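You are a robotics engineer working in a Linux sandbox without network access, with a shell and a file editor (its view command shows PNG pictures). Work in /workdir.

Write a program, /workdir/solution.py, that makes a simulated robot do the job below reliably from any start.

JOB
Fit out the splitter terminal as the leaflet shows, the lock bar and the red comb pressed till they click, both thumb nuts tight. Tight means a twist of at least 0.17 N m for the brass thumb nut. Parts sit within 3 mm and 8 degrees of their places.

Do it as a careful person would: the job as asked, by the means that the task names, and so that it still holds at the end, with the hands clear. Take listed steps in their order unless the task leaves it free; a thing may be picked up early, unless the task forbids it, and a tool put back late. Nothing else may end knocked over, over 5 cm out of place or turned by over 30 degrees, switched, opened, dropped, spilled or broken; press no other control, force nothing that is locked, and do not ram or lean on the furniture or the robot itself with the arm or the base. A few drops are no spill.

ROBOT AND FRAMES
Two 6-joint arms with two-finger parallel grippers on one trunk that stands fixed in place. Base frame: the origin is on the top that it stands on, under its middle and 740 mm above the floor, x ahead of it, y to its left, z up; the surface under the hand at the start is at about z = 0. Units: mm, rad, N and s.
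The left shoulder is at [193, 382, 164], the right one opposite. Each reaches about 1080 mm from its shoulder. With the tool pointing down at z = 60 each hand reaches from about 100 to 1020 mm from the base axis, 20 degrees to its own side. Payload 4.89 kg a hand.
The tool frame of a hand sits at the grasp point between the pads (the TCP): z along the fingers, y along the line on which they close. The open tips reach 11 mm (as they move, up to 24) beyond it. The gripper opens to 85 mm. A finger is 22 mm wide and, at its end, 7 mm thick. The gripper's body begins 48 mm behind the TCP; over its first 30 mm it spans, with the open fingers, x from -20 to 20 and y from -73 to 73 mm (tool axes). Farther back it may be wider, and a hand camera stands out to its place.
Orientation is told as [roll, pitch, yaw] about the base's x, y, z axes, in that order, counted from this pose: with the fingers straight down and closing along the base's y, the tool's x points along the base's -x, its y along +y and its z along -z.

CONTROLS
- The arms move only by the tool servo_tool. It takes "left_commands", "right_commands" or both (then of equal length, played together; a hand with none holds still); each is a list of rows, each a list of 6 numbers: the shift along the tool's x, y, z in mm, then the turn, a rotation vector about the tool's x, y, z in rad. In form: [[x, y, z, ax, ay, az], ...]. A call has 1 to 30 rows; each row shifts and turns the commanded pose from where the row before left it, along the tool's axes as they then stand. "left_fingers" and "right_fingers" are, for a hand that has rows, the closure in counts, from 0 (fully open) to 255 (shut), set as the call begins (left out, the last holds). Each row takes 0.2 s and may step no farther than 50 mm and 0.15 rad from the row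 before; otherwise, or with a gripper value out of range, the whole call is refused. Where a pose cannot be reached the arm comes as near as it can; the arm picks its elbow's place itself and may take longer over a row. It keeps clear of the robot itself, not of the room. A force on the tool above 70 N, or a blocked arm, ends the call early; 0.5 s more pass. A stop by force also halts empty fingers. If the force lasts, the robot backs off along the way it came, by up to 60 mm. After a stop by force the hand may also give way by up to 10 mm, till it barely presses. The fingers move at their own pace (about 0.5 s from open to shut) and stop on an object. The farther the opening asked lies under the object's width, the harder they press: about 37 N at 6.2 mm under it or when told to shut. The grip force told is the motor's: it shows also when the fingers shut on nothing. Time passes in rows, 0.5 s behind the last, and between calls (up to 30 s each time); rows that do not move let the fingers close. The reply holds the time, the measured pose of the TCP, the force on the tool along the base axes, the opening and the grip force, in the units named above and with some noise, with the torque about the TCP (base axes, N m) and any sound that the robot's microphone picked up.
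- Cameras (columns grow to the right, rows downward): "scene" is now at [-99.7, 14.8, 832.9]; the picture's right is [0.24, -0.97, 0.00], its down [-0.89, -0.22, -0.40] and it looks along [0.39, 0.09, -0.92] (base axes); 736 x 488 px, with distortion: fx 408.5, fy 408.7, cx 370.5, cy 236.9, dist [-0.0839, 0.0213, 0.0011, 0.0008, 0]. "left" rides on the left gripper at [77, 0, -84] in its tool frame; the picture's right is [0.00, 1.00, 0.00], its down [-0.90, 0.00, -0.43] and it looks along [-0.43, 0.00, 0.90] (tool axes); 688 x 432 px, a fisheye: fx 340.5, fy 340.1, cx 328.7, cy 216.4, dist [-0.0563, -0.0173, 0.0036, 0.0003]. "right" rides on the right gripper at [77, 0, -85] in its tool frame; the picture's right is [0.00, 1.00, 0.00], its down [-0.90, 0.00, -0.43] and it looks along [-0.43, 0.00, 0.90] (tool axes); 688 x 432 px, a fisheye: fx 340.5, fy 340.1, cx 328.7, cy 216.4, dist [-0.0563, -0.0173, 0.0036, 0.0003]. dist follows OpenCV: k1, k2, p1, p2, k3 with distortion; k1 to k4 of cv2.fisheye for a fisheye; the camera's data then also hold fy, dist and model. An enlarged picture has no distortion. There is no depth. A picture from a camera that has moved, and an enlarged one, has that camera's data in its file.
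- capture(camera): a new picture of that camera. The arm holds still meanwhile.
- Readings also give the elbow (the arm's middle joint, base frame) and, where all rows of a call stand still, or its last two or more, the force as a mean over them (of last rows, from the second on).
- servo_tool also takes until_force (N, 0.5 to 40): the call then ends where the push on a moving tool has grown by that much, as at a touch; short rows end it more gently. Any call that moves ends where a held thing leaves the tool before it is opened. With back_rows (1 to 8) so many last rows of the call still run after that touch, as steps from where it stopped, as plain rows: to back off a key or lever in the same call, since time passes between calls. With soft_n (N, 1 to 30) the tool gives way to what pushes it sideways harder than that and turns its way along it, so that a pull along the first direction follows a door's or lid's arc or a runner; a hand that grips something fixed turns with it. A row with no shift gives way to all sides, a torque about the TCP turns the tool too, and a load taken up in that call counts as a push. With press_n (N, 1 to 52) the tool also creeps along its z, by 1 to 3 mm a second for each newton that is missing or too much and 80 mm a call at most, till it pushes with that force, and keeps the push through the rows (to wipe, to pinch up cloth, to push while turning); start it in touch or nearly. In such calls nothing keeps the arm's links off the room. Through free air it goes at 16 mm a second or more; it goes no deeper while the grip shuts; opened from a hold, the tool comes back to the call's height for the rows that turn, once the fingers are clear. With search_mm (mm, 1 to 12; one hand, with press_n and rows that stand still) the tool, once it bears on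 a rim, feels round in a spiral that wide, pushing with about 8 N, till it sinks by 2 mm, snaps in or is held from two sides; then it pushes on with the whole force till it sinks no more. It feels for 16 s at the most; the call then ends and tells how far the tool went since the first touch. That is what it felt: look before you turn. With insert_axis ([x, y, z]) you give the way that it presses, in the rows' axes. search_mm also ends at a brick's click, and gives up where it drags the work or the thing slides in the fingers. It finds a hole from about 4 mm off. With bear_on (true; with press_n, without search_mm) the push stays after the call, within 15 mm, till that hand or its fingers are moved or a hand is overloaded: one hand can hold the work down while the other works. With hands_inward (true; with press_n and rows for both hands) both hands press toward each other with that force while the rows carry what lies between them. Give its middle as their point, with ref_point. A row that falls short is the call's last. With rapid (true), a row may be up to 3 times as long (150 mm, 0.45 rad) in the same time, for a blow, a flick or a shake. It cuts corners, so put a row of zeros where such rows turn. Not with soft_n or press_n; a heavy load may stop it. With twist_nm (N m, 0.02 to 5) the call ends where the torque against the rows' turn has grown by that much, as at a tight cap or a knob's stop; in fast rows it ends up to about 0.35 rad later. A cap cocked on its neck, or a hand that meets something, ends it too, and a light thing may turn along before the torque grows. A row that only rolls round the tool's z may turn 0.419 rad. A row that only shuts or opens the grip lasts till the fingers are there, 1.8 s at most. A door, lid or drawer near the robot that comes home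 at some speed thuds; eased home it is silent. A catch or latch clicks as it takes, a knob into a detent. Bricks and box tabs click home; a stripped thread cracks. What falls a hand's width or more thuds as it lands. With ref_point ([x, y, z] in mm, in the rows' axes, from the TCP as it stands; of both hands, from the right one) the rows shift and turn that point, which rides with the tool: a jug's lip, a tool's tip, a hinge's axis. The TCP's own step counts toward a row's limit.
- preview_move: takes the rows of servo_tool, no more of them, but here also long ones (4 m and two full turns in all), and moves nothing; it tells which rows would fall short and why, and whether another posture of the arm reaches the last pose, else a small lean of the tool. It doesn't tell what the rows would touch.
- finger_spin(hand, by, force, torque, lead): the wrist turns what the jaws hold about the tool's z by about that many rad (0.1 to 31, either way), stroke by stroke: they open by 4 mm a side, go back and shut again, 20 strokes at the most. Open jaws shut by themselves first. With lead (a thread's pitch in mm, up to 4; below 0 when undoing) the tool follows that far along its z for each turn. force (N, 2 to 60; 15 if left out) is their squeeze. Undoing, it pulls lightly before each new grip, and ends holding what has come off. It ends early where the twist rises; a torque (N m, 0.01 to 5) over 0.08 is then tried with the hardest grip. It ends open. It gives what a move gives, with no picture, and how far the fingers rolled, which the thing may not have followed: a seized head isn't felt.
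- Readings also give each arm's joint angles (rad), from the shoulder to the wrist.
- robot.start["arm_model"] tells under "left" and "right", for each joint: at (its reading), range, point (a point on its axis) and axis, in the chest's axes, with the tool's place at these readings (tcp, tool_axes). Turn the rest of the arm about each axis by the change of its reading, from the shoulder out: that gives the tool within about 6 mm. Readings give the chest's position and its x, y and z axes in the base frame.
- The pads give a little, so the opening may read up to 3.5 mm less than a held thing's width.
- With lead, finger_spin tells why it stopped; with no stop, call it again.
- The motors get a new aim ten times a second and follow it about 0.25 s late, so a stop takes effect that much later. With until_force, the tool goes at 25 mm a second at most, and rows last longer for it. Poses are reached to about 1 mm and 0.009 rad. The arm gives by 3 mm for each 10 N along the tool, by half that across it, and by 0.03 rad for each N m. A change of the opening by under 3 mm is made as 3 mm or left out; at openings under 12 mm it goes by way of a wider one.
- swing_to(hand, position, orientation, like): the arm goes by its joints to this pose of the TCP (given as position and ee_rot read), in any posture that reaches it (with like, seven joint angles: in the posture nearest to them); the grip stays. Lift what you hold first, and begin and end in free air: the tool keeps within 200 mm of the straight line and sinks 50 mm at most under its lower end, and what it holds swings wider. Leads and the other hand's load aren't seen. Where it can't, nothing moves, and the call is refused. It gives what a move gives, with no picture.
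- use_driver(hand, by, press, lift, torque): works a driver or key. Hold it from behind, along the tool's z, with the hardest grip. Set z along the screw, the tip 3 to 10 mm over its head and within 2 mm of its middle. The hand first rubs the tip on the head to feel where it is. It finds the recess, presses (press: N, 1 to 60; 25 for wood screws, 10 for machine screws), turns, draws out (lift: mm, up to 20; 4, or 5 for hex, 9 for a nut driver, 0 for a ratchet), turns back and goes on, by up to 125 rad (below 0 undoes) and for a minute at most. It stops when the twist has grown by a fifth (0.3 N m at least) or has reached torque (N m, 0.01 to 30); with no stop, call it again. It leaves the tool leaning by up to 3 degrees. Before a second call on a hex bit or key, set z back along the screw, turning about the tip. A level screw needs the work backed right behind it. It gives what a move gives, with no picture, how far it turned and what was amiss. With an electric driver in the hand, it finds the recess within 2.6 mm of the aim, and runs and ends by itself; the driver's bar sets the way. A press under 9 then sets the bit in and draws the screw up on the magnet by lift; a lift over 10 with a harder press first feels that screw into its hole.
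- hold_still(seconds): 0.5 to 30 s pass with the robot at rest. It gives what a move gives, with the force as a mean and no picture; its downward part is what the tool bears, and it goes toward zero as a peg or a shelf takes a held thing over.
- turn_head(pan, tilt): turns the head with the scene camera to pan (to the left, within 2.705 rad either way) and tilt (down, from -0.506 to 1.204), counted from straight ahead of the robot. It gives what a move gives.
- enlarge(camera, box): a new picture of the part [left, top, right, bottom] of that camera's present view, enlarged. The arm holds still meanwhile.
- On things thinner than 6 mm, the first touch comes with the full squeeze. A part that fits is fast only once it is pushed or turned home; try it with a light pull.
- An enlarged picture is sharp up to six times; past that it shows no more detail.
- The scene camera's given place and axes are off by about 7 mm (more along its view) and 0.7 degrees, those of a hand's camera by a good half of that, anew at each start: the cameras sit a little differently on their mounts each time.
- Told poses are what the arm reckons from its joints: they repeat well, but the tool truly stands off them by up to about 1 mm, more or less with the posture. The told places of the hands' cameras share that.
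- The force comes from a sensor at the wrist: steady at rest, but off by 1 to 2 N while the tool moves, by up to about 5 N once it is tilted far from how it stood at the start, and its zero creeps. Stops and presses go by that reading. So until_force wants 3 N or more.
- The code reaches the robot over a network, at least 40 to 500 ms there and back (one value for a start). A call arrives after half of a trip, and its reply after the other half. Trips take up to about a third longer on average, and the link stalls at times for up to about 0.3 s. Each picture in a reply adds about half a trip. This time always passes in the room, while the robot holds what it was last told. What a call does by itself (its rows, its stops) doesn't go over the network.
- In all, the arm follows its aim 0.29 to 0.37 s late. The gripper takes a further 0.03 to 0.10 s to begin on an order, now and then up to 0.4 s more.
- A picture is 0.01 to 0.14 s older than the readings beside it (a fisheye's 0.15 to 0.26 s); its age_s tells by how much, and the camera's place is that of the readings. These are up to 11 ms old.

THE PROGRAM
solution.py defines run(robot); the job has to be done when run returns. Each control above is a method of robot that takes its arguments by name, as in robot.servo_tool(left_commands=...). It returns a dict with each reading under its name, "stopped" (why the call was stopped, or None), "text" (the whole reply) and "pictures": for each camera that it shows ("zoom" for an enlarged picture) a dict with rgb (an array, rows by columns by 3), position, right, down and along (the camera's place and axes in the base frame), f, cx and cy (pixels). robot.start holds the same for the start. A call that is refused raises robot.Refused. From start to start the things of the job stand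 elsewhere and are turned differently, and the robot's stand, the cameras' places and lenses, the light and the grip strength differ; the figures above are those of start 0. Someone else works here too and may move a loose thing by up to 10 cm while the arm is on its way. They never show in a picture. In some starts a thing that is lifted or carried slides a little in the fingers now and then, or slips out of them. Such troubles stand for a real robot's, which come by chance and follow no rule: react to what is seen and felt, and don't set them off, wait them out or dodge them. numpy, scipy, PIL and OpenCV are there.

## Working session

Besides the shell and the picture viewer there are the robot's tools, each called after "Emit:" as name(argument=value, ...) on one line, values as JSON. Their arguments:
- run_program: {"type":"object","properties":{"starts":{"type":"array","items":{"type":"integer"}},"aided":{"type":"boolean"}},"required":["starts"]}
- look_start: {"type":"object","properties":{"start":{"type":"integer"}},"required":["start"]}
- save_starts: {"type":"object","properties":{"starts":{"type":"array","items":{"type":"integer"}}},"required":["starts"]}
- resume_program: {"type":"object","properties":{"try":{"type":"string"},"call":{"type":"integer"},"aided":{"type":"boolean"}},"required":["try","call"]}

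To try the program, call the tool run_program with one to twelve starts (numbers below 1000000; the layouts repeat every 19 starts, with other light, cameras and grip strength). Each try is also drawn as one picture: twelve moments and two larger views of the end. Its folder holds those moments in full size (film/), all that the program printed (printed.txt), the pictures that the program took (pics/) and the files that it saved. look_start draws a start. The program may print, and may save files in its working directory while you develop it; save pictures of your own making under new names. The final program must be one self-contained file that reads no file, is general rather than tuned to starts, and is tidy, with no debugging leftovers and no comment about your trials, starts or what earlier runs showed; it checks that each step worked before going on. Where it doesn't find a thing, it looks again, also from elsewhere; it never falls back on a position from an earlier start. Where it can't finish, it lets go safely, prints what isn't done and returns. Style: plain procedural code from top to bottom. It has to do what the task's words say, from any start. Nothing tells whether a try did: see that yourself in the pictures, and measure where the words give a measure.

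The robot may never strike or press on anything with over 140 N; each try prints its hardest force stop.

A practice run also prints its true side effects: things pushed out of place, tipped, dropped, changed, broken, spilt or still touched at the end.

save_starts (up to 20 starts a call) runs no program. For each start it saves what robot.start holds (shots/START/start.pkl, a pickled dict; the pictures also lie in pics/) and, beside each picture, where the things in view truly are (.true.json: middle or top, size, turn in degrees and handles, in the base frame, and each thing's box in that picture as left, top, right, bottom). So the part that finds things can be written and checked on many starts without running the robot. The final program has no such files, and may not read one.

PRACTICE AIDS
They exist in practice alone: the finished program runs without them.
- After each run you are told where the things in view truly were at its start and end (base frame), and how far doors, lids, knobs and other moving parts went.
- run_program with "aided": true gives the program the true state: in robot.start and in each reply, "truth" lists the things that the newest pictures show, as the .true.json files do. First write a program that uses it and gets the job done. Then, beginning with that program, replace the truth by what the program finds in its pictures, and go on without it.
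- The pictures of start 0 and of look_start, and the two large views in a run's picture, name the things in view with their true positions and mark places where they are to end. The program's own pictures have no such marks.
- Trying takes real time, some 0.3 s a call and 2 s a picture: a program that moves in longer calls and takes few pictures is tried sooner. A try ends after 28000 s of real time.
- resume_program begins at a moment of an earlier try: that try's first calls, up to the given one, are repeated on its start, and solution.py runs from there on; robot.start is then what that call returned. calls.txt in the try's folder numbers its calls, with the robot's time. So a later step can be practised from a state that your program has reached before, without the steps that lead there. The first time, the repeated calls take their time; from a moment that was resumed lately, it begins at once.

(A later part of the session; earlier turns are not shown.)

Emit:
run_program(starts=[104,105,106,107,108,109,111,112,113,114,129,115])

```text
start 104: the program ran to its end; ended at 1300 s after 448 calls; force stops 0; side effects: none; picture: runs/064_start104/film.png
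truly, at the start (base frame, mm): black splitter block middle [428.0, 298.0, 7.0], turned -167.0 degrees; green duplex adapter middle [188.0, 28.0, 5.0], turned 81.0 degrees; green duplex adapter middle [503.0, 215.0, 5.0], turned -177.0 degrees; green duplex adapter middle [108.0, 107.0, 5.0], turned 14.0 degrees; green duplex adapter middle [190.0, 276.0, 5.0], turned -118.0 degrees; blue duplex adapter middle [302.0, 218.0, 5.0], turned -65.0 degrees; blue duplex adapter middle [321.0, 369.0, 5.0], turned 4.0 degrees; routing drum middle [79.0, 229.0, 10.0], turned 11.0 degrees; cable grommet middle [435.0, 205.0, 8.0], turned -6.0 degrees; tray spacer middle [580.0, -390.0, 9.0], turned -66.0 degrees; routing drum middle [328.0, 114.0, 10.0], turned -14.0 degrees; cable grommet middle [206.0, 113.0, 8.0], turned 127.0 degrees; tray spacer middle [136.0, -257.0, 9.0], turned -78.0 degrees; cream splice cassette middle [130.0, -122.0, 6.0], turned -121.0 degrees; clear cassette cover middle [358.0, -390.0, 8.0], turned 150.0 degrees; orange lock bar middle [447.0, -103.0, 5.0], turned -87.0 degrees
truly, at the end (base frame, mm): black splitter block middle [335.0, -120.0, 11.0], turned -90.0 degrees; green duplex adapter middle [252.0, -141.0, 19.0], turned 90.0 degrees; green duplex adapter middle [252.0, -15.0, 19.0], turned -90.0 degrees; green duplex adapter middle [252.0, -57.0, 19.0], turned -90.0 degrees; green duplex adapter middle [252.0, -99.0, 19.0], turned -90.0 degrees; blue duplex adapter middle [252.0, -183.0, 19.0], turned 90.0 degrees; blue duplex adapter middle [252.0, -225.0, 19.0], turned 90.0 degrees; routing drum middle [335.0, -225.0, 14.0], turned 101.0 degrees; cable grommet middle [399.0, -165.0, 22.0], turned -90.0 degrees; routing drum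 middle [335.0, -15.0, 14.0], turned -14.0 degrees; cable grommet middle [399.0, -75.0, 22.0], turned 90.0 degrees; tray spacer middle [335.0, -178.0, 13.0], turned -56.0 degrees; cream splice cassette middle [335.0, -119.0, 27.0], turned -90.0 degrees; clear cassette cover middle [335.0, -120.0, 40.0], turned 90.0 degrees; orange lock bar middle [252.0, -120.0, 29.0], turned -90.0 degrees; brass thumb nut middle [335.0, -62.0, 45.0], turned 157.0 degrees
The terminal is fitted out.

start 105: the program ran to its end; ended at 1466 s after 505 calls; force stops 0; side effects: none; picture: runs/064_start105/film.png
truly, at the start (base frame, mm): black splitter block middle [378.0, 349.0, 7.0], turned -78.0 degrees; green duplex adapter middle [463.0, 217.0, 5.0], turned 33.0 degrees; green duplex adapter middle [253.0, 164.0, 5.0], turned -91.0 degrees; green duplex adapter middle [330.0, 76.0, 5.0], turned 96.0 degrees; green duplex adapter middle [295.0, 270.0, 5.0], turned -17.0 degrees; blue duplex adapter middle [360.0, 146.0, 5.0], turned 177.0 degrees; blue duplex adapter middle [186.0, 297.0, 5.0], turned 21.0 degrees; routing drum middle [144.0, 187.0, 10.0], turned -59.0 degrees; cable grommet middle [387.0, 84.0, 8.0], turned 25.0 degrees; routing drum middle [222.0, 81.0, 10.0], turned 91.0 degrees; cable grommet middle [524.0, 161.0, 8.0], turned -141.0 degrees; tray spacer middle [244.0, -434.0, 9.0], turned -125.0 degrees; cream splice cassette middle [398.0, -614.0, 6.0], turned 177.0 degrees; clear cassette cover middle [121.0, -163.0, 8.0], turned 39.0 degrees; orange lock bar middle [444.0, 9.0, 5.0], turned -81.0 degrees; brass thumb nut middle [355.0, -343.0, 9.0], turned -47.0 degrees
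truly, at the end (base frame, mm): black splitter block middle [335.0, -120.0, 11.0], turned -90.0 degrees; green duplex adapter middle [252.0, -141.0, 19.0], turned -90.0 degrees; green duplex adapter middle [252.0, -58.0, 19.0], turned -90.0 degrees; green duplex adapter middle [252.0, -99.0, 19.0], turned -90.0 degrees; green duplex adapter middle [252.0, -16.0, 19.0], turned -90.0 degrees; blue duplex adapter middle [252.0, -183.0, 19.0], turned 90.0 degrees; blue duplex adapter middle [252.0, -225.0, 19.0], turned 90.0 degrees; routing drum middle [335.0, -225.0, 14.0], turned 75.0 degrees; cable grommet middle [398.0, -75.0, 22.0], turned 90.0 degrees; routing drum middle [336.0, -15.0, 14.0], turned -111.0 degrees; cable grommet middle [399.0, -165.0, 22.0], turned -90.0 degrees; cream splice cassette middle [336.0, -120.0, 27.0], turned -90.0 degrees; clear cassette cover middle [336.0, -120.0, 40.0], turned 90.0 degrees; orange lock bar middle [252.0, -120.0, 29.0], turned -90.0 degrees; brass thumb nut middle [335.0, -62.0, 45.0], turned -32.0 degrees; brass thumb nut middle [335.0, -178.0, 45.0], turned -105.0 degrees
The terminal is fitted out.

start 106: the program ran to its end; ended at 1159 s after 428 calls; force stops 0; side effects: none; picture: runs/064_start106/film.png
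truly, at the start (base frame, mm): black splitter block middle [439.0, 132.0, 7.0], turned -21.0 degrees; green duplex adapter middle [186.0, 112.0, 5.0], turned -151.0 degrees; green duplex adapter middle [261.0, 278.0, 5.0], turned -8.0 degrees; green duplex adapter middle [206.0, 257.0, 5.0], turned -168.0 degrees; green duplex adapter middle [419.0, 282.0, 5.0], turned -121.0 degrees; blue duplex adapter middle [142.0, 277.0, 5.0], turned 97.0 degrees; blue duplex adapter middle [259.0, 140.0, 5.0], turned -161.0 degrees; routing drum middle [505.0, 222.0, 10.0], turned 148.0 degrees; cable grommet middle [332.0, 370.0, 8.0], turned 58.0 degrees; tray spacer middle [128.0, -81.0, 9.0], turned -168.0 degrees; routing drum middle [109.0, 50.0, 10.0], turned -17.0 degrees; cable grommet middle [323.0, 118.0, 8.0], turned 72.0 degrees; tray spacer middle [186.0, -211.0, 9.0], turned 73.0 degrees; cream splice cassette middle [308.0, -335.0, 6.0], turned 156.0 degrees; clear cassette cover middle [276.0, -517.0, 8.0], turned 7.0 degrees; orange lock bar middle [444.0, -113.0, 5.0], turned -84.0 degrees
truly, at the end (base frame, mm): black splitter block middle [335.0, -70.0, 11.0], turned -90.0 degrees; green duplex adapter middle [252.0, 34.0, 19.0], turned 90.0 degrees; green duplex adapter middle [252.0, -91.0, 19.0], turned 90.0 degrees; green duplex adapter middle [252.0, -50.0, 19.0], turned -90.0 degrees; green duplex adapter middle [252.0, -8.0, 19.0], turned -90.0 degrees; blue duplex adapter middle [252.0, -175.0, 19.0], turned -90.0 degrees; blue duplex adapter middle [252.0, -133.0, 19.0], turned 90.0 degrees; routing drum middle [336.0, 35.0, 14.0], turned -32.0 degrees; cable grommet middle [398.0, -26.0, 22.0], turned 90.0 degrees; routing drum middle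 [335.0, -175.0, 14.0], turned 73.0 degrees; cable grommet middle [399.0, -115.0, 22.0], turned -90.0 degrees; cream splice cassette middle [335.0, -70.0, 27.0], turned 90.0 degrees; clear cassette cover middle [335.0, -70.0, 40.0], turned 90.0 degrees; orange lock bar middle [252.0, -70.0, 29.0], turned -90.0 degrees; brass thumb nut middle [335.0, -12.0, 45.0], turned 98.0 degrees; brass thumb nut middle [335.0, -128.0, 45.0], turned -159.0 degrees
The terminal is fitted out.

start 107: the program ran to its end; ended at 1246 s after 478 calls; force stops 0; side effects: none; picture: runs/064_start107/film.png
truly, at the start (base frame, mm): black splitter block middle [284.0, 386.0, 7.0], turned -139.0 degrees; green duplex adapter middle [81.0, 237.0, 5.0], turned 16.0 degrees; green duplex adapter middle [365.0, 355.0, 5.0], turned 55.0 degrees; green duplex adapter middle [343.0, 113.0, 5.0], turned -111.0 degrees; green duplex adapter middle [620.0, 167.0, 5.0], turned 21.0 degrees; blue duplex adapter middle [313.0, 171.0, 5.0], turned -173.0 degrees; blue duplex adapter middle [119.0, -31.0, 5.0], turned 32.0 degrees; routing drum middle [433.0, 131.0, 10.0], turned 120.0 degrees; cable grommet middle [586.0, 269.0, 8.0], turned 116.0 degrees; tray spacer middle [353.0, -423.0, 9.0], turned 8.0 degrees; routing drum middle [232.0, 224.0, 10.0], turned -84.0 degrees; cable grommet middle [137.0, 321.0, 8.0], turned -79.0 degrees; cream splice cassette middle [251.0, -407.0, 6.0], turned -92.0 degrees; clear cassette cover middle [381.0, -618.0, 8.0], turned -51.0 degrees; orange lock bar middle [432.0, -105.0, 5.0], turned -93.0 degrees; brass thumb nut middle [434.0, -342.0, 9.0], turned -29.0 degrees
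truly, at the end (base frame, mm): black splitter block middle [335.0, -121.0, 11.0], turned -90.0 degrees; green duplex adapter middle [252.0, -141.0, 19.0], turned -90.0 degrees; green duplex adapter middle [252.0, -99.0, 19.0], turned 90.0 degrees; green duplex adapter middle [252.0, -15.0, 19.0], turned -90.0 degrees; green duplex adapter middle [252.0, -58.0, 19.0], turned 90.0 degrees; blue duplex adapter middle [252.0, -183.0, 19.0], turned 90.0 degrees; blue duplex adapter middle [252.0, -225.0, 19.0], turned 90.0 degrees; routing drum middle [335.0, -15.0, 14.0], turned -127.0 degrees; cable grommet middle [399.0, -76.0, 22.0], turned -90.0 degrees; tray spacer middle [335.0, -62.0, 13.0], turned 22.0 degrees; routing drum middle [335.0, -226.0, 14.0], turned 141.0 degrees; cable grommet middle [398.0, -166.0, 22.0], turned 90.0 degrees; cream splice cassette middle [335.0, -120.0, 27.0], turned -90.0 degrees; clear cassette cover middle [336.0, -120.0, 40.0], turned -90.0 degrees; orange lock bar middle [252.0, -120.0, 29.0], turned -90.0 degrees; brass thumb nut middle [335.0, -62.0, 45.0], turned 32.0 degrees
The terminal is fitted out.

start 108: the program ran to its end; ended at 1362 s after 493 calls; force stops 0; side effects: none; picture: runs/064_start108/film.png
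truly, at the start (base frame, mm): black splitter block middle [189.0, 323.0, 7.0], turned 93.0 degrees; green duplex adapter middle [388.0, 107.0, 5.0], turned 7.0 degrees; green duplex adapter middle [242.0, 100.0, 5.0], turned -138.0 degrees; green duplex adapter middle [457.0, 392.0, 5.0], turned -88.0 degrees; green duplex adapter middle [233.0, 209.0, 5.0], turned -66.0 degrees; blue duplex adapter middle [161.0, -109.0, 5.0], turned -157.0 degrees; blue duplex adapter middle [85.0, 72.0, 5.0], turned -36.0 degrees; routing drum middle [589.0, 190.0, 10.0], turned 122.0 degrees; cable grommet middle [301.0, 151.0, 8.0], turned -166.0 degrees; tray spacer middle [472.0, -513.0, 9.0], turned -49.0 degrees; routing drum middle [144.0, -26.0, 10.0], turned -149.0 degrees; cable grommet middle [162.0, 105.0, 8.0], turned 159.0 degrees; tray spacer middle [319.0, -655.0, 9.0], turned 4.0 degrees; cream splice cassette middle [241.0, -510.0, 6.0], turned 169.0 degrees; clear cassette cover middle [434.0, -441.0, 8.0], turned -13.0 degrees; orange lock bar middle [454.0, -121.0, 5.0], turned -101.0 degrees
truly, at the end (base frame, mm): black splitter block middle [335.0, -120.0, 11.0], turned 90.0 degrees; green duplex adapter middle [252.0, -57.0, 19.0], turned 90.0 degrees; green duplex adapter middle [252.0, -99.0, 19.0], turned -90.0 degrees; green duplex adapter middle [252.0, -141.0, 19.0], turned 90.0 degrees; green duplex adapter middle [252.0, -15.0, 19.0], turned -90.0 degrees; blue duplex adapter middle [252.0, -183.0, 19.0], turned 90.0 degrees; blue duplex adapter middle [252.0, -225.0, 19.0], turned -90.0 degrees; routing drum middle [335.0, -16.0, 14.0], turned -104.0 degrees; cable grommet middle [399.0, -165.0, 22.0], turned 90.0 degrees; tray spacer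 middle [335.0, -178.0, 13.0], turned 157.0 degrees; routing drum middle [335.0, -225.0, 14.0], turned -81.0 degrees; cable grommet middle [399.0, -75.0, 22.0], turned 90.0 degrees; cream splice cassette middle [336.0, -120.0, 27.0], turned 90.0 degrees; clear cassette cover middle [335.0, -121.0, 40.0], turned 90.0 degrees; orange lock bar middle [252.0, -120.0, 29.0], turned -90.0 degrees; brass thumb nut middle [335.0, -178.0, 45.0], turned 48.0 degrees
The terminal is fitted out.

start 109: the program ran to its end; ended at 1377 s after 510 calls; force stops 0; side effects: none; picture: runs/064_start109/film.png
truly, at the start (base frame, mm): black splitter block middle [429.0, 298.0, 7.0], turned 115.0 degrees; green duplex adapter middle [338.0, 360.0, 5.0], turned 83.0 degrees; green duplex adapter middle [267.0, 392.0, 5.0], turned -161.0 degrees; green duplex adapter middle [322.0, 421.0, 5.0], turned 75.0 degrees; green duplex adapter middle [168.0, 117.0, 5.0], turned 80.0 degrees; blue duplex adapter middle [337.0, 280.0, 5.0], turned 54.0 degrees; blue duplex adapter middle [146.0, 197.0, 5.0], turned -8.0 degrees; routing drum middle [547.0, 403.0, 10.0], turned -22.0 degrees; cable grommet middle [160.0, 345.0, 8.0], turned -123.0 degrees; tray spacer middle [281.0, -316.0, 9.0], turned -105.0 degrees; routing drum middle [435.0, 571.0, 10.0], turned -103.0 degrees; cable grommet middle [203.0, 409.0, 8.0], turned 44.0 degrees; tray spacer middle [199.0, -50.0, 9.0], turned -49.0 degrees; cream splice cassette middle [153.0, -276.0, 6.0], turned 97.0 degrees; clear cassette cover middle [335.0, -184.0, 8.0], turned -68.0 degrees; orange lock bar middle [467.0, 27.0, 5.0], turned -92.0 degrees
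truly, at the end (base frame, mm): black splitter block middle [335.0, 80.0, 11.0], turned 90.0 degrees; green duplex adapter middle [252.0, 143.0, 19.0], turned -90.0 degrees; green duplex adapter middle [252.0, 59.0, 19.0], turned -90.0 degrees; green duplex adapter middle [252.0, 101.0, 19.0], turned 90.0 degrees; green duplex adapter middle [252.0, 185.0, 19.0], turned -90.0 degrees; blue duplex adapter middle [252.0, 17.0, 19.0], turned -90.0 degrees; blue duplex adapter middle [252.0, -25.0, 19.0], turned 90.0 degrees; routing drum middle [335.0, -26.0, 14.0], turned -158.0 degrees; cable grommet middle [399.0, 35.0, 22.0], turned -90.0 degrees; routing drum middle [336.0, 185.0, 14.0], turned -13.0 degrees; cable grommet middle [399.0, 125.0, 22.0], turned -90.0 degrees; tray spacer middle [335.0, 138.0, 13.0], turned -139.0 degrees; cream splice cassette middle [335.0, 80.0, 28.0], turned 90.0 degrees; clear cassette cover middle [336.0, 80.0, 40.0], turned -90.0 degrees; orange lock bar middle [252.0, 80.0, 29.0], turned -90.0 degrees; brass thumb nut middle [335.0, 22.0, 45.0], turned 6.0 degrees
The terminal is fitted out.

start 111: the program ran to its end; ended at 2477 s after 803 calls; force stops 0; side effects: none; picture: runs/064_start111/film.png
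truly, at the start (base frame, mm): black splitter block middle [346.0, 282.0, 7.0], turned -128.0 degrees; green duplex adapter middle [237.0, 80.0, 5.0], turned 76.0 degrees; green duplex adapter middle [424.0, 173.0, 5.0], turned -122.0 degrees; green duplex adapter middle [451.0, 7.0, 5.0], turned 32.0 degrees; green duplex adapter middle [279.0, 395.0, 5.0], turned -71.0 degrees; blue duplex adapter middle [97.0, -44.0, 5.0], turned -155.0 degrees; blue duplex adapter middle [652.0, 190.0, 5.0], turned -69.0 degrees; routing drum middle [348.0, 169.0, 10.0], turned -42.0 degrees; cable grommet middle [75.0, 24.0, 8.0], turned 125.0 degrees; tray spacer middle [568.0, -440.0, 9.0], turned -12.0 degrees; routing drum middle [115.0, 142.0, 10.0], turned -140.0 degrees; cable grommet middle [362.0, 390.0, 8.0], turned 31.0 degrees; tray spacer middle [239.0, -564.0, 9.0], turned 31.0 degrees; cream splice cassette middle [214.0, -368.0, 6.0], turned -105.0 degrees; clear cassette cover middle [322.0, -385.0, 8.0], turned -97.0 degrees; orange lock bar middle [433.0, -195.0, 5.0], turned -96.0 degrees
truly, at the end (base frame, mm): black splitter block middle [335.0, -120.0, 11.0], turned -90.0 degrees; green duplex adapter middle [252.0, -57.0, 19.0], turned 90.0 degrees; green duplex adapter middle [252.0, -15.0, 19.0], turned 90.0 degrees; green duplex adapter middle [252.0, -99.0, 19.0], turned 90.0 degrees; green duplex adapter middle [252.0, -141.0, 19.0], turned -90.0 degrees; blue duplex adapter middle [252.0, -225.0, 19.0], turned -90.0 degrees; blue duplex adapter middle [252.0, -183.0, 19.0], turned -90.0 degrees; routing drum middle [335.0, -225.0, 14.0], turned 137.0 degrees; cable grommet middle [399.0, -165.0, 22.0], turned 90.0 degrees; tray spacer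 middle [335.0, -62.0, 13.0], turned 122.0 degrees; routing drum middle [335.0, -15.0, 14.0], turned 107.0 degrees; cable grommet middle [399.0, -75.0, 22.0], turned 90.0 degrees; tray spacer middle [335.0, -178.0, 13.0], turned -158.0 degrees; cream splice cassette middle [335.0, -120.0, 27.0], turned -90.0 degrees; clear cassette cover middle [335.0, -120.0, 40.0], turned -90.0 degrees; orange lock bar middle [252.0, -120.0, 29.0], turned -90.0 degrees
The terminal is fitted out.

start 112: the program ran to its end; ended at 1605 s after 524 calls; force stops 0; side effects: none; picture: runs/064_start112/film.png
truly, at the start (base frame, mm): black splitter block middle [303.0, 231.0, 7.0], turned -146.0 degrees; green duplex adapter middle [457.0, 365.0, 5.0], turned -6.0 degrees; green duplex adapter middle [340.0, 342.0, 5.0], turned 1.0 degrees; green duplex adapter middle [187.0, 379.0, 5.0], turned 72.0 degrees; green duplex adapter middle [83.0, 162.0, 5.0], turned -179.0 degrees; blue duplex adapter middle [280.0, 484.0, 5.0], turned 1.0 degrees; blue duplex adapter middle [174.0, 76.0, 5.0], turned -138.0 degrees; routing drum middle [112.0, 286.0, 10.0], turned 90.0 degrees; cable grommet middle [430.0, 314.0, 8.0], turned -3.0 degrees; tray spacer middle [432.0, 73.0, 9.0], turned -152.0 degrees; routing drum middle [631.0, 283.0, 10.0], turned 108.0 degrees; cable grommet middle [404.0, 192.0, 8.0], turned 122.0 degrees; tray spacer middle [213.0, -368.0, 9.0], turned -72.0 degrees; cream splice cassette middle [61.0, -211.0, 6.0], turned -159.0 degrees; clear cassette cover middle [277.0, -291.0, 8.0], turned -84.0 degrees; orange lock bar middle [427.0, -94.0, 5.0], turned -96.0 degrees
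truly, at the end (base frame, mm): black splitter block middle [335.0, -21.0, 11.0], turned -90.0 degrees; green duplex adapter middle [252.0, 42.0, 19.0], turned 90.0 degrees; green duplex adapter middle [252.0, 84.0, 19.0], turned 90.0 degrees; green duplex adapter middle [252.0, -41.0, 19.0], turned -90.0 degrees; green duplex adapter middle [252.0, 1.0, 19.0], turned 90.0 degrees; blue duplex adapter middle [252.0, -125.0, 19.0], turned 90.0 degrees; blue duplex adapter middle [252.0, -83.0, 19.0], turned -90.0 degrees; routing drum middle [335.0, -125.0, 14.0], turned -68.0 degrees; cable grommet middle [398.0, -65.0, 22.0], turned -90.0 degrees; tray spacer middle [336.0, 38.0, 13.0], turned -69.0 degrees; routing drum middle [335.0, 84.0, 14.0], turned 175.0 degrees; cable grommet middle [399.0, 25.0, 22.0], turned -90.0 degrees; cream splice cassette middle [335.0, -21.0, 27.0], turned -90.0 degrees; clear cassette cover middle [334.0, -20.0, 40.0], turned -90.0 degrees; orange lock bar middle [252.0, -20.0, 29.0], turned -90.0 degrees; brass thumb nut middle [335.0, -78.0, 45.0], turned 129.0 degrees
The terminal is fitted out.

start 113: the program ran to its end; ended at 1420 s after 474 calls; force stops 0; side effects: none; picture: runs/064_start113/film.png
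truly, at the start (base frame, mm): black splitter block middle [257.0, 135.0, 7.0], turned -171.0 degrees; green duplex adapter middle [146.0, 64.0, 5.0], turned -21.0 degrees; green duplex adapter middle [440.0, 288.0, 5.0], turned 138.0 degrees; green duplex adapter middle [373.0, 143.0, 5.0], turned -20.0 degrees; green duplex adapter middle [226.0, 410.0, 5.0], turned -40.0 degrees; blue duplex adapter middle [534.0, 159.0, 5.0], turned 170.0 degrees; blue duplex adapter middle [137.0, -63.0, 5.0], turned -124.0 degrees; routing drum middle [526.0, 267.0, 10.0], turned 156.0 degrees; cable grommet middle [226.0, 60.0, 8.0], turned 64.0 degrees; tray spacer middle [464.0, -400.0, 9.0], turned -160.0 degrees; routing drum middle [301.0, 282.0, 10.0], turned 51.0 degrees; cable grommet middle [431.0, 381.0, 8.0], turned -141.0 degrees; tray spacer middle [194.0, -357.0, 9.0], turned 77.0 degrees; cream splice cassette middle [229.0, -528.0, 6.0], turned 35.0 degrees; clear cassette cover middle [331.0, -369.0, 8.0], turned -92.0 degrees; orange lock bar middle [411.0, -129.0, 5.0], turned -89.0 degrees
truly, at the end (base frame, mm): black splitter block middle [335.0, -121.0, 11.0], turned -90.0 degrees; green duplex adapter middle [252.0, -99.0, 19.0], turned 90.0 degrees; green duplex adapter middle [252.0, -58.0, 19.0], turned 90.0 degrees; green duplex adapter middle [252.0, -15.0, 19.0], turned 90.0 degrees; green duplex adapter middle [252.0, -141.0, 19.0], turned 90.0 degrees; blue duplex adapter middle [252.0, -183.0, 19.0], turned 90.0 degrees; blue duplex adapter middle [252.0, -225.0, 19.0], turned 90.0 degrees; routing drum middle [335.0, -225.0, 14.0], turned 72.0 degrees; cable grommet middle [399.0, -165.0, 22.0], turned -90.0 degrees; tray spacer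 middle [335.0, -62.0, 13.0], turned -138.0 degrees; routing drum middle [335.0, -16.0, 14.0], turned -106.0 degrees; cable grommet middle [399.0, -75.0, 22.0], turned -90.0 degrees; tray spacer middle [335.0, -178.0, 13.0], turned -113.0 degrees; cream splice cassette middle [335.0, -120.0, 27.0], turned 90.0 degrees; clear cassette cover middle [335.0, -120.0, 40.0], turned -90.0 degrees; orange lock bar middle [252.0, -120.0, 29.0], turned -90.0 degrees
The terminal is fitted out.

start 114: the program ran to its end; ended at 1226 s after 456 calls; force stops 0; side effects: none; picture: runs/064_start114/film.png
truly, at the start (base frame, mm): black splitter block middle [367.0, 321.0, 7.0], turned 76.0 degrees; green duplex adapter middle [204.0, 509.0, 5.0], turned 152.0 degrees; green duplex adapter middle [169.0, 364.0, 5.0], turned 51.0 degrees; green duplex adapter middle [121.0, 235.0, 5.0], turned 17.0 degrees; green duplex adapter middle [266.0, 648.0, 5.0], turned -1.0 degrees; blue duplex adapter middle [304.0, 584.0, 5.0], turned -170.0 degrees; blue duplex adapter middle [118.0, 39.0, 5.0], turned 71.0 degrees; routing drum middle [399.0, 438.0, 10.0], turned -151.0 degrees; cable grommet middle [9.0, 201.0, 8.0], turned 78.0 degrees; tray spacer middle [472.0, -168.0, 9.0], turned -99.0 degrees; routing drum middle [467.0, 550.0, 10.0], turned 18.0 degrees; cable grommet middle [254.0, 320.0, 8.0], turned 130.0 degrees; tray spacer middle [216.0, -224.0, 9.0], turned -40.0 degrees; cream splice cassette middle [80.0, -146.0, 6.0], turned -85.0 degrees; clear cassette cover middle [307.0, -137.0, 8.0], turned -87.0 degrees; orange lock bar middle [387.0, 110.0, 5.0], turned -84.0 degrees
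truly, at the end (base frame, mm): black splitter block middle [286.0, 129.0, 11.0], turned 90.0 degrees; green duplex adapter middle [202.0, 150.0, 19.0], turned 90.0 degrees; green duplex adapter middle [202.0, 109.0, 19.0], turned 90.0 degrees; green duplex adapter middle [202.0, 235.0, 19.0], turned -90.0 degrees; green duplex adapter middle [202.0, 192.0, 19.0], turned -90.0 degrees; blue duplex adapter middle [202.0, 67.0, 19.0], turned -90.0 degrees; blue duplex adapter middle [202.0, 25.0, 19.0], turned 90.0 degrees; routing drum middle [286.0, 235.0, 14.0], turned 6.0 degrees; cable grommet middle [348.0, 85.0, 22.0], turned -90.0 degrees; tray spacer middle [285.0, 188.0, 13.0], turned 23.0 degrees; routing drum middle [285.0, 25.0, 14.0], turned -117.0 degrees; cable grommet middle [348.0, 175.0, 22.0], turned 90.0 degrees; cream splice cassette middle [285.0, 130.0, 28.0], turned -90.0 degrees; clear cassette cover middle [286.0, 130.0, 40.0], turned -90.0 degrees; orange lock bar middle [202.0, 130.0, 29.0], turned -90.0 degrees; brass thumb nut middle [285.0, 72.0, 45.0], turned 19.0 degrees
The terminal is fitted out.

start 129: the program ran to its end; ended at 1573 s after 493 calls; force stops 0; side effects: none; picture: runs/064_start129/film.png
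truly, at the start (base frame, mm): black splitter block middle [150.0, 162.0, 7.0], turned 117.0 degrees; green duplex adapter middle [254.0, 269.0, 5.0], turned 89.0 degrees; green duplex adapter middle [154.0, 56.0, 5.0], turned -151.0 degrees; green duplex adapter middle [489.0, 304.0, 5.0], turned 162.0 degrees; green duplex adapter middle [278.0, 167.0, 5.0], turned -73.0 degrees; blue duplex adapter middle [354.0, 135.0, 5.0], turned -4.0 degrees; blue duplex adapter middle [370.0, 190.0, 5.0], turned 119.0 degrees; routing drum middle [484.0, 197.0, 10.0], turned -170.0 degrees; cable grommet middle [296.0, 357.0, 8.0], turned -41.0 degrees; tray spacer middle [139.0, -93.0, 9.0], turned 48.0 degrees; routing drum middle [390.0, 368.0, 10.0], turned -127.0 degrees; cable grommet middle [404.0, 114.0, 8.0], turned 2.0 degrees; tray spacer middle [417.0, -490.0, 9.0], turned -75.0 degrees; cream splice cassette middle [229.0, -360.0, 6.0], turned 75.0 degrees; clear cassette cover middle [356.0, -345.0, 8.0], turned -88.0 degrees; orange lock bar middle [454.0, -35.0, 5.0], turned -90.0 degrees
truly, at the end (base frame, mm): black splitter block middle [335.0, -71.0, 11.0], turned 90.0 degrees; green duplex adapter middle [252.0, -91.0, 19.0], turned 90.0 degrees; green duplex adapter middle [252.0, -8.0, 19.0], turned 90.0 degrees; green duplex adapter middle [252.0, -50.0, 19.0], turned 90.0 degrees; green duplex adapter middle [252.0, 34.0, 19.0], turned -90.0 degrees; blue duplex adapter middle [252.0, -175.0, 19.0], turned 90.0 degrees; blue duplex adapter middle [252.0, -133.0, 19.0], turned 90.0 degrees; routing drum middle [335.0, -175.0, 14.0], turned 168.0 degrees; cable grommet middle [399.0, -115.0, 22.0], turned 90.0 degrees; tray spacer middle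 [335.0, -128.0, 13.0], turned -157.0 degrees; routing drum middle [335.0, 34.0, 14.0], turned -37.0 degrees; cable grommet middle [398.0, -25.0, 22.0], turned 90.0 degrees; tray spacer middle [335.0, -12.0, 13.0], turned -24.0 degrees; cream splice cassette middle [334.0, -70.0, 27.0], turned 90.0 degrees; clear cassette cover middle [334.0, -70.0, 40.0], turned -90.0 degrees; orange lock bar middle [252.0, -70.0, 29.0], turned -90.0 degrees
The terminal is fitted out.

start 115: the program ran to its end; ended at 1283 s after 453 calls; force stops 0; side effects: none; picture: runs/064_start115/film.png
truly, at the start (base frame, mm): black splitter block middle [373.0, 363.0, 7.0], turned -141.0 degrees; green duplex adapter middle [430.0, 235.0, 5.0], turned 157.0 degrees; green duplex adapter middle [154.0, 191.0, 5.0], turned 54.0 degrees; green duplex adapter middle [230.0, 217.0, 5.0], turned -124.0 degrees; green duplex adapter middle [269.0, 145.0, 5.0], turned -68.0 degrees; blue duplex adapter middle [182.0, -35.0, 5.0], turned -100.0 degrees; blue duplex adapter middle [558.0, 362.0, 5.0], turned 164.0 degrees; routing drum middle [342.0, 181.0, 10.0], turned 130.0 degrees; cable grommet middle [114.0, 274.0, 8.0], turned 146.0 degrees; tray spacer middle [404.0, -447.0, 9.0], turned -135.0 degrees; routing drum middle [184.0, 80.0, 10.0], turned 29.0 degrees; cable grommet middle [249.0, 302.0, 8.0], turned 48.0 degrees; tray spacer middle [358.0, -503.0, 9.0], turned -58.0 degrees; cream splice cassette middle [100.0, -181.0, 6.0], turned -6.0 degrees; clear cassette cover middle [296.0, -390.0, 8.0], turned -83.0 degrees; orange lock bar middle [454.0, -41.0, 5.0], turned -79.0 degrees
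truly, at the end (base frame, mm): black splitter block middle [335.0, -121.0, 11.0], turned -90.0 degrees; green duplex adapter middle [252.0, -99.0, 19.0], turned 90.0 degrees; green duplex adapter middle [252.0, -141.0, 19.0], turned -90.0 degrees; green duplex adapter middle [252.0, -58.0, 19.0], turned -90.0 degrees; green duplex adapter middle [252.0, -16.0, 19.0], turned -90.0 degrees; blue duplex adapter middle [252.0, -183.0, 19.0], turned 90.0 degrees; blue duplex adapter middle [252.0, -225.0, 19.0], turned 90.0 degrees; routing drum middle [335.0, -16.0, 14.0], turned 175.0 degrees; cable grommet middle [399.0, -165.0, 22.0], turned -90.0 degrees; tray spacer middle [335.0, -63.0, 13.0], turned -108.0 degrees; routing drum middle [335.0, -225.0, 14.0], turned 142.0 degrees; cable grommet middle [399.0, -76.0, 22.0], turned 90.0 degrees; tray spacer middle [335.0, -178.0, 13.0], turned 56.0 degrees; cream splice cassette middle [335.0, -121.0, 27.0], turned -90.0 degrees; clear cassette cover middle [335.0, -120.0, 40.0], turned -90.0 degrees; orange lock bar middle [252.0, -120.0, 29.0], turned -90.0 degrees
The terminal is fitted out.
```

```bash
cd /workdir; md5sum solution.py tools/final_064.py runs/064_start111/solution.py; python tools/end.py 064; cat tools/end.py | head -30; for r in runs/064_start*; do echo "$r $(grep -c 'enlarge\|capture' $r/calls.txt) pictures, $(wc -l < $r/calls.txt) calls"; done
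```

```text
e4523b0100a4fc384bb6334b2833e559  solution.py
e4523b0100a4fc384bb6334b2833e559  tools/final_064.py
e4523b0100a4fc384bb6334b2833e559  runs/064_start111/solution.py
104 The terminal is fitted out. [67, 62, 33, 12, 63, 62, 35, 12] 0
105 The terminal is fitted out. [66, 64, 26, 12, 62, 63, 37, 12] 0
106 The terminal is fitted out. [68, 62, 24, 12, 62, 62, 36, 11] 0
107 The terminal is fitted out. [64, 61, 33, 13, 62, 61, 35, 12] 0
108 The terminal is fitted out. [67, 61, 23, 11, 63, 62, 35, 12] 0
109 The terminal is fitted out. [64, 62, 34, 13, 62, 63, 36, 12] 0
111 The terminal is fitted out. [66, 63, 34, 25, 61, 64, 36, 12] 0
112 The terminal is fitted out. [67, 63, 57, 13, 64, 63, 36, 12] 0
113 The terminal is fitted out. [65, 62, 33, 13, 61, 62, 35, 12] 0
114 The terminal is fitted out. [63, 61, 33, 11, 61, 62, 35, 12] 0
115 The terminal is fitted out. [63, 60, 32, 12, 60, 61, 35, 11] 0
129 The terminal is fitted out. [64, 61, 33, 12, 61, 61, 35, 12] 0
import sys,glob,cv2,numpy as np,os
A=[];B=[]
for d in sorted(glob.glob('/workdir/runs/%s_*'%sys.argv[1])):
    s=d.split('start')[1];g=lambda im:(255*(im/255.)**.7).astype(np.uint8)
    im=cv2.imread(sorted(glob.glob(d+'/film/*.png'))[-1]);h,w=im.shape[:2]
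    a=cv2.resize(g(im[int(h*.12):int(h*.78),int(w*.18):int(w*.82)]),(520,356),interpolation=cv2.INTER_CUBIC)
    z=sorted(glob.glob(d+'/pics/*_zoom.png'))
    b=np.hstack([cv2.resize(g(cv2.imread(f)),(260,260),interpolation=cv2.INTER_AREA) for f in (z[-7],z[-1])])
    for x in (a,b): cv2.putText(x,s,(5,22),0,.8,(0,255,255),2)
    A.append(a);B.append(b)
    c=[l.split() for l in open(d+'/calls.txt')];sp=[(float(x[1])-float(p[1])) for p,x in zip(c,c[1:]) if x[-1]=='finger_spin']
    print(s,open(d+'/printed.txt').read().strip(),[round(t) for t in sp],os.system('cmp -s %s/solution.py /workdir/solution.py'%d))
for L,n in((A,'a'),(B,'b')):
    while len(L)%3: L.append(0*L[0])
    cv2.imwrite('/workdir/v/%s.png'%n,np.vstack([np.hstack(L[i:i+3]) for i in range(0,len(L),3)]))
runs/064_start104 98 pictures, 448 calls
runs/064_start105 108 pictures, 505 calls
runs/064_start106 94 pictures, 428 calls
runs/064_start107 98 pictures, 478 calls
runs/064_start108 103 pictures, 493 calls
runs/064_start109 109 pictures, 510 calls
runs/064_start111 190 pictures, 803 calls
runs/064_start112 109 pictures, 524 calls
runs/064_start113 102 pictures, 474 calls
runs/064_start114 95 pictures, 456 calls
runs/064_start115 95 pictures, 453 calls
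runs/064_start129 108 pictures, 493 calls
```

View /workdir/runs/064_start111/film.png

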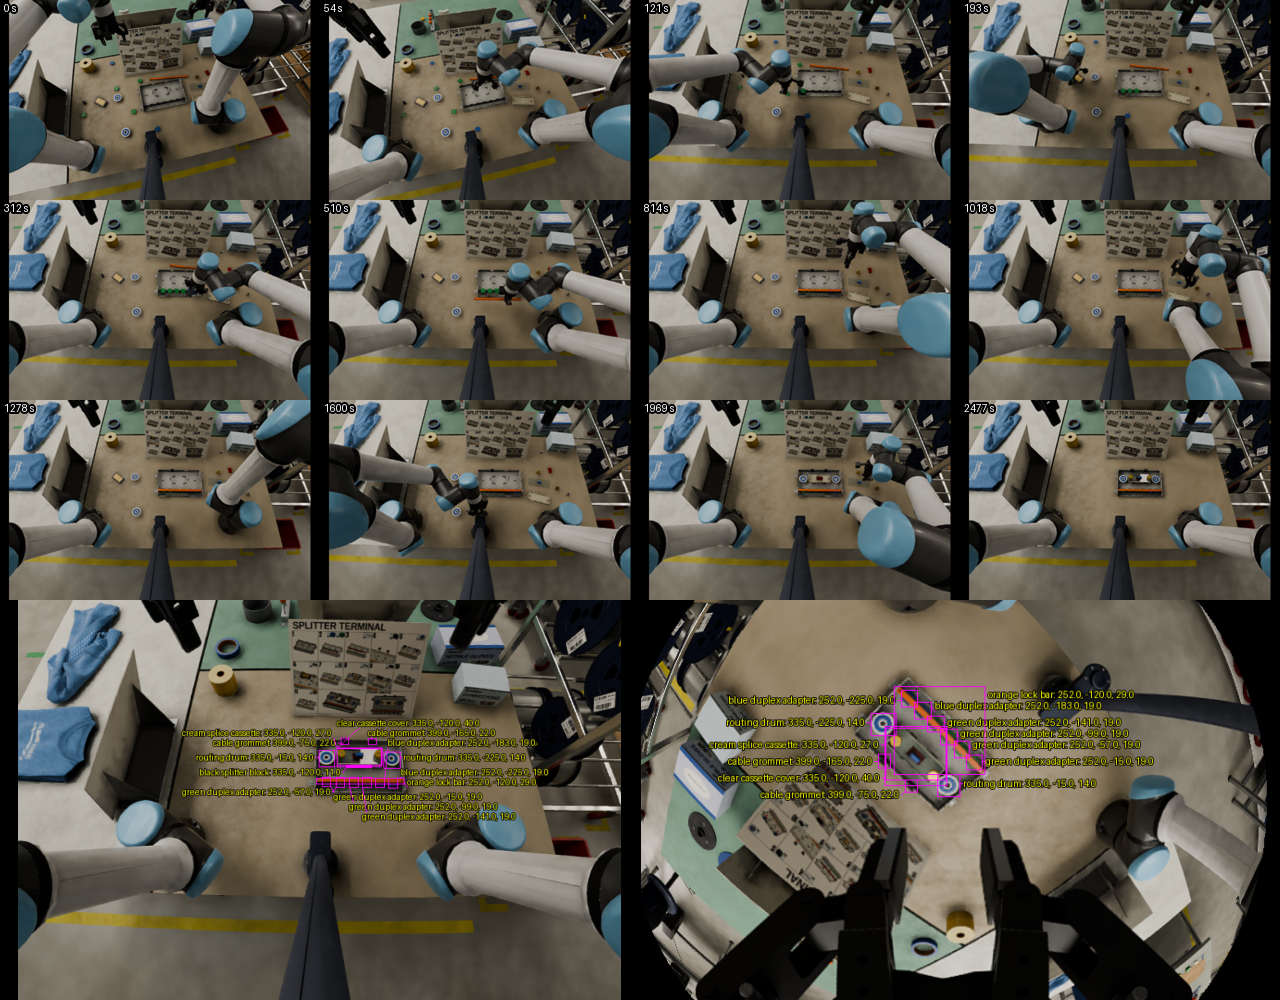

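```bash
cd /workdir && md5sum solution.py tools/final_064.py && wc -l solution.py && grep -n -i -E "DEV|truth|open\(|pickle|imwrite|np\.save|np\.load" solution.py | head -20; python -c "import ast;ast.parse(open('solution.py').read());print('ok')"
```

```text
e4523b0100a4fc384bb6334b2833e559  solution.py
e4523b0100a4fc384bb6334b2833e559  tools/final_064.py
2010 solution.py
1932:def lies_open(step):
1944:               if len(views) > 1 and lies_open(step) and not any(sits_right(view, step, 0.4) for view in views)]
ok
```

View /workdir/v/a.png

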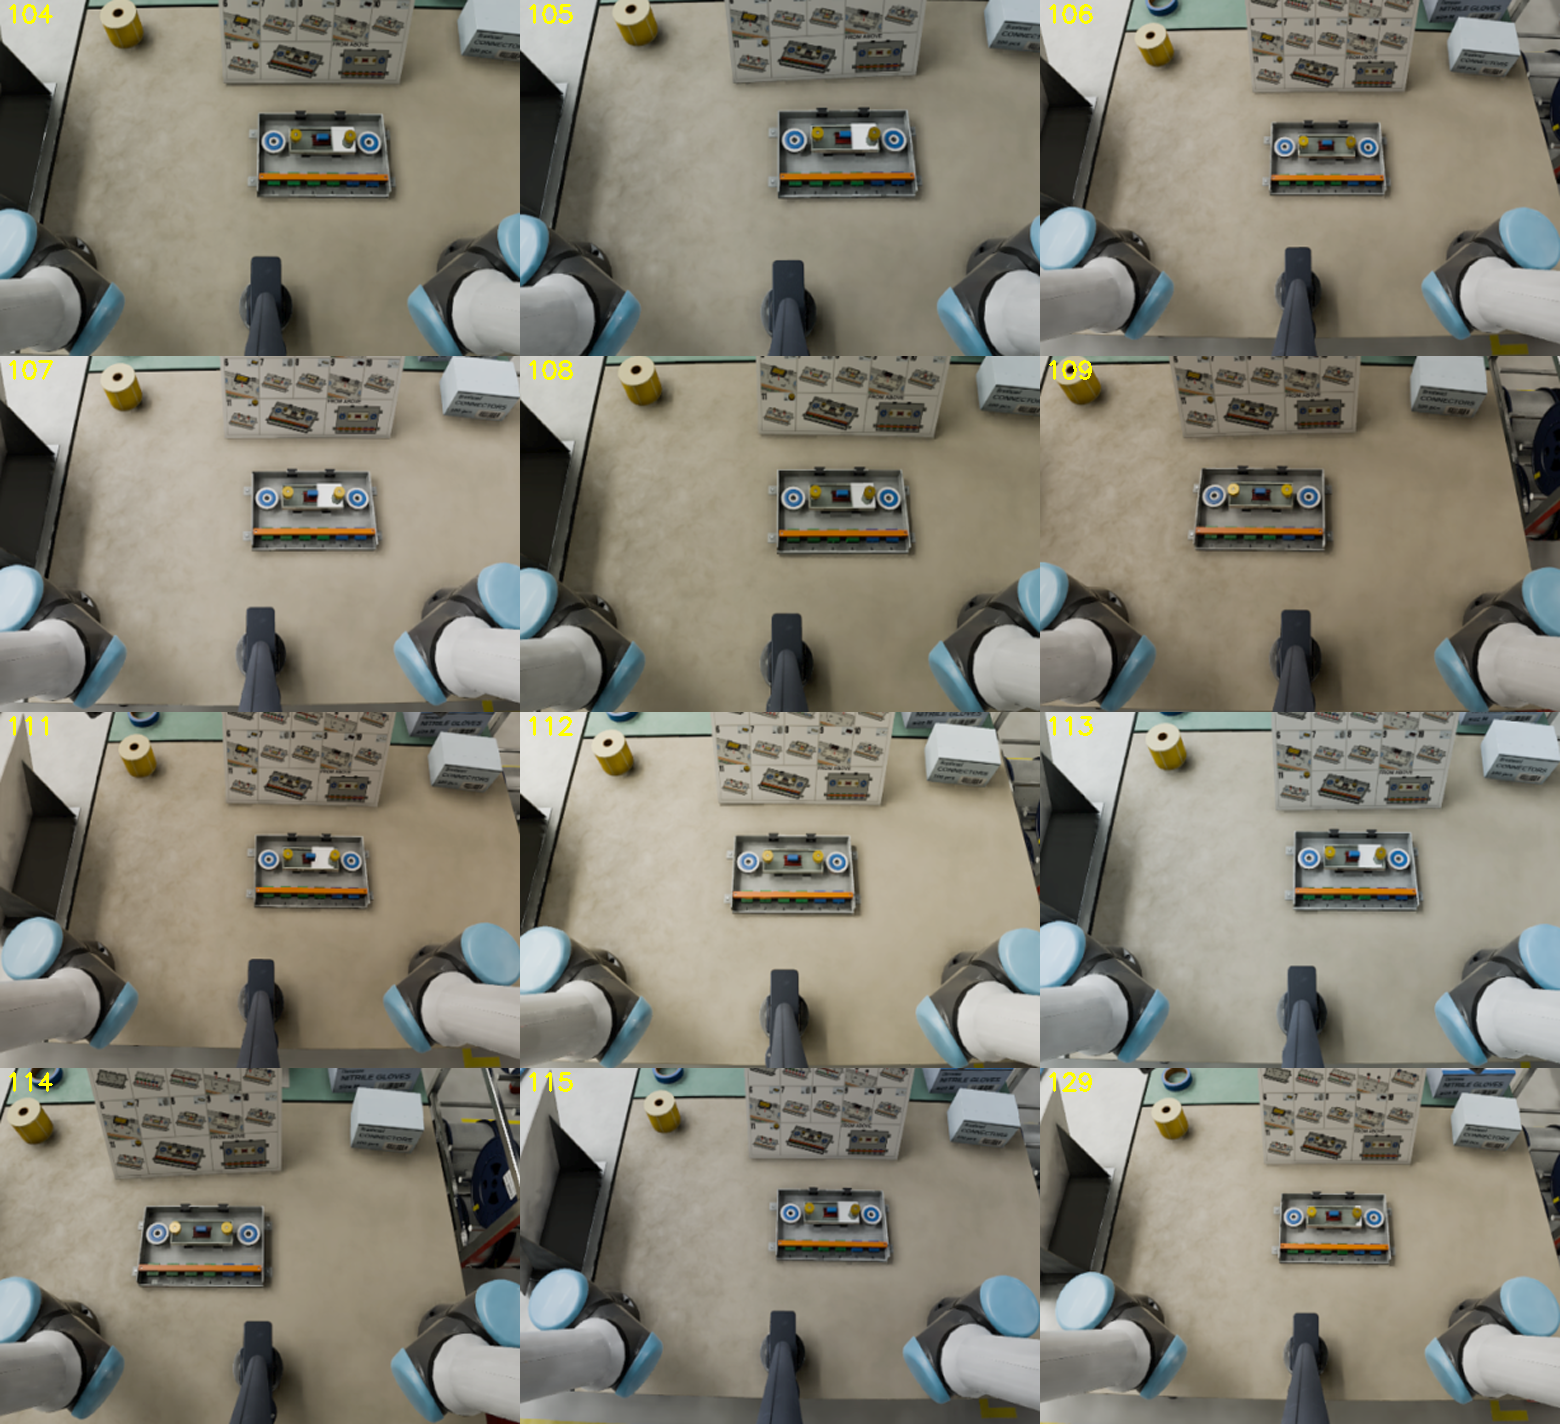

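```bash
cd /workdir && ls runs/064_start111 && head -5 runs/064_start111/calls.txt | cut -c1-300 && for d in runs/064_start*; do echo "$d calls=$(wc -l < $d/calls.txt) thud=$(grep -c -i thud $d/calls.txt) left=$(grep -c -i -E 'left the|slip|slid|leaves' $d/calls.txt) | $(tail -2 $d/printed.txt | tr '\n' ' ' | cut -c1-160)"; done
```

```text
calls.txt
film
film.png
pics
printed.txt
solution.py
1 1.0 s servo_tool
2 2.2 s servo_tool
3 7.8 s servo_tool
4 11.0 s servo_tool
5 12.4 s servo_tool
runs/064_start104 calls=448 thud=0 left=0 | The terminal is fitted out. 
runs/064_start105 calls=505 thud=0 left=0 | The terminal is fitted out. 
runs/064_start106 calls=428 thud=0 left=0 | The terminal is fitted out. 
runs/064_start107 calls=478 thud=0 left=0 | The terminal is fitted out. 
runs/064_start108 calls=493 thud=0 left=0 | The terminal is fitted out. 
runs/064_start109 calls=510 thud=0 left=0 | The terminal is fitted out. 
runs/064_start111 calls=803 thud=0 left=0 | The terminal is fitted out. 
runs/064_start112 calls=524 thud=0 left=0 | The terminal is fitted out. 
runs/064_start113 calls=474 thud=0 left=0 | The terminal is fitted out. 
runs/064_start114 calls=456 thud=0 left=0 | The terminal is fitted out. 
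runs/064_start115 calls=453 thud=0 left=0 | The terminal is fitted out. 
runs/064_start129 calls=493 thud=0 left=0 | The terminal is fitted out. 
```

```bash
cd /workdir && cat runs/064_start111/printed.txt | head -30; grep -n "print(" solution.py
```

```text
The terminal is fitted out.
2003:            print("The terminal's housing was not found.")
2005:        print("The robot refused a call:", refusal)
2010:    print("Not done: " + ", ".join(wanted()) if now.todo else "The terminal is fitted out.")
```

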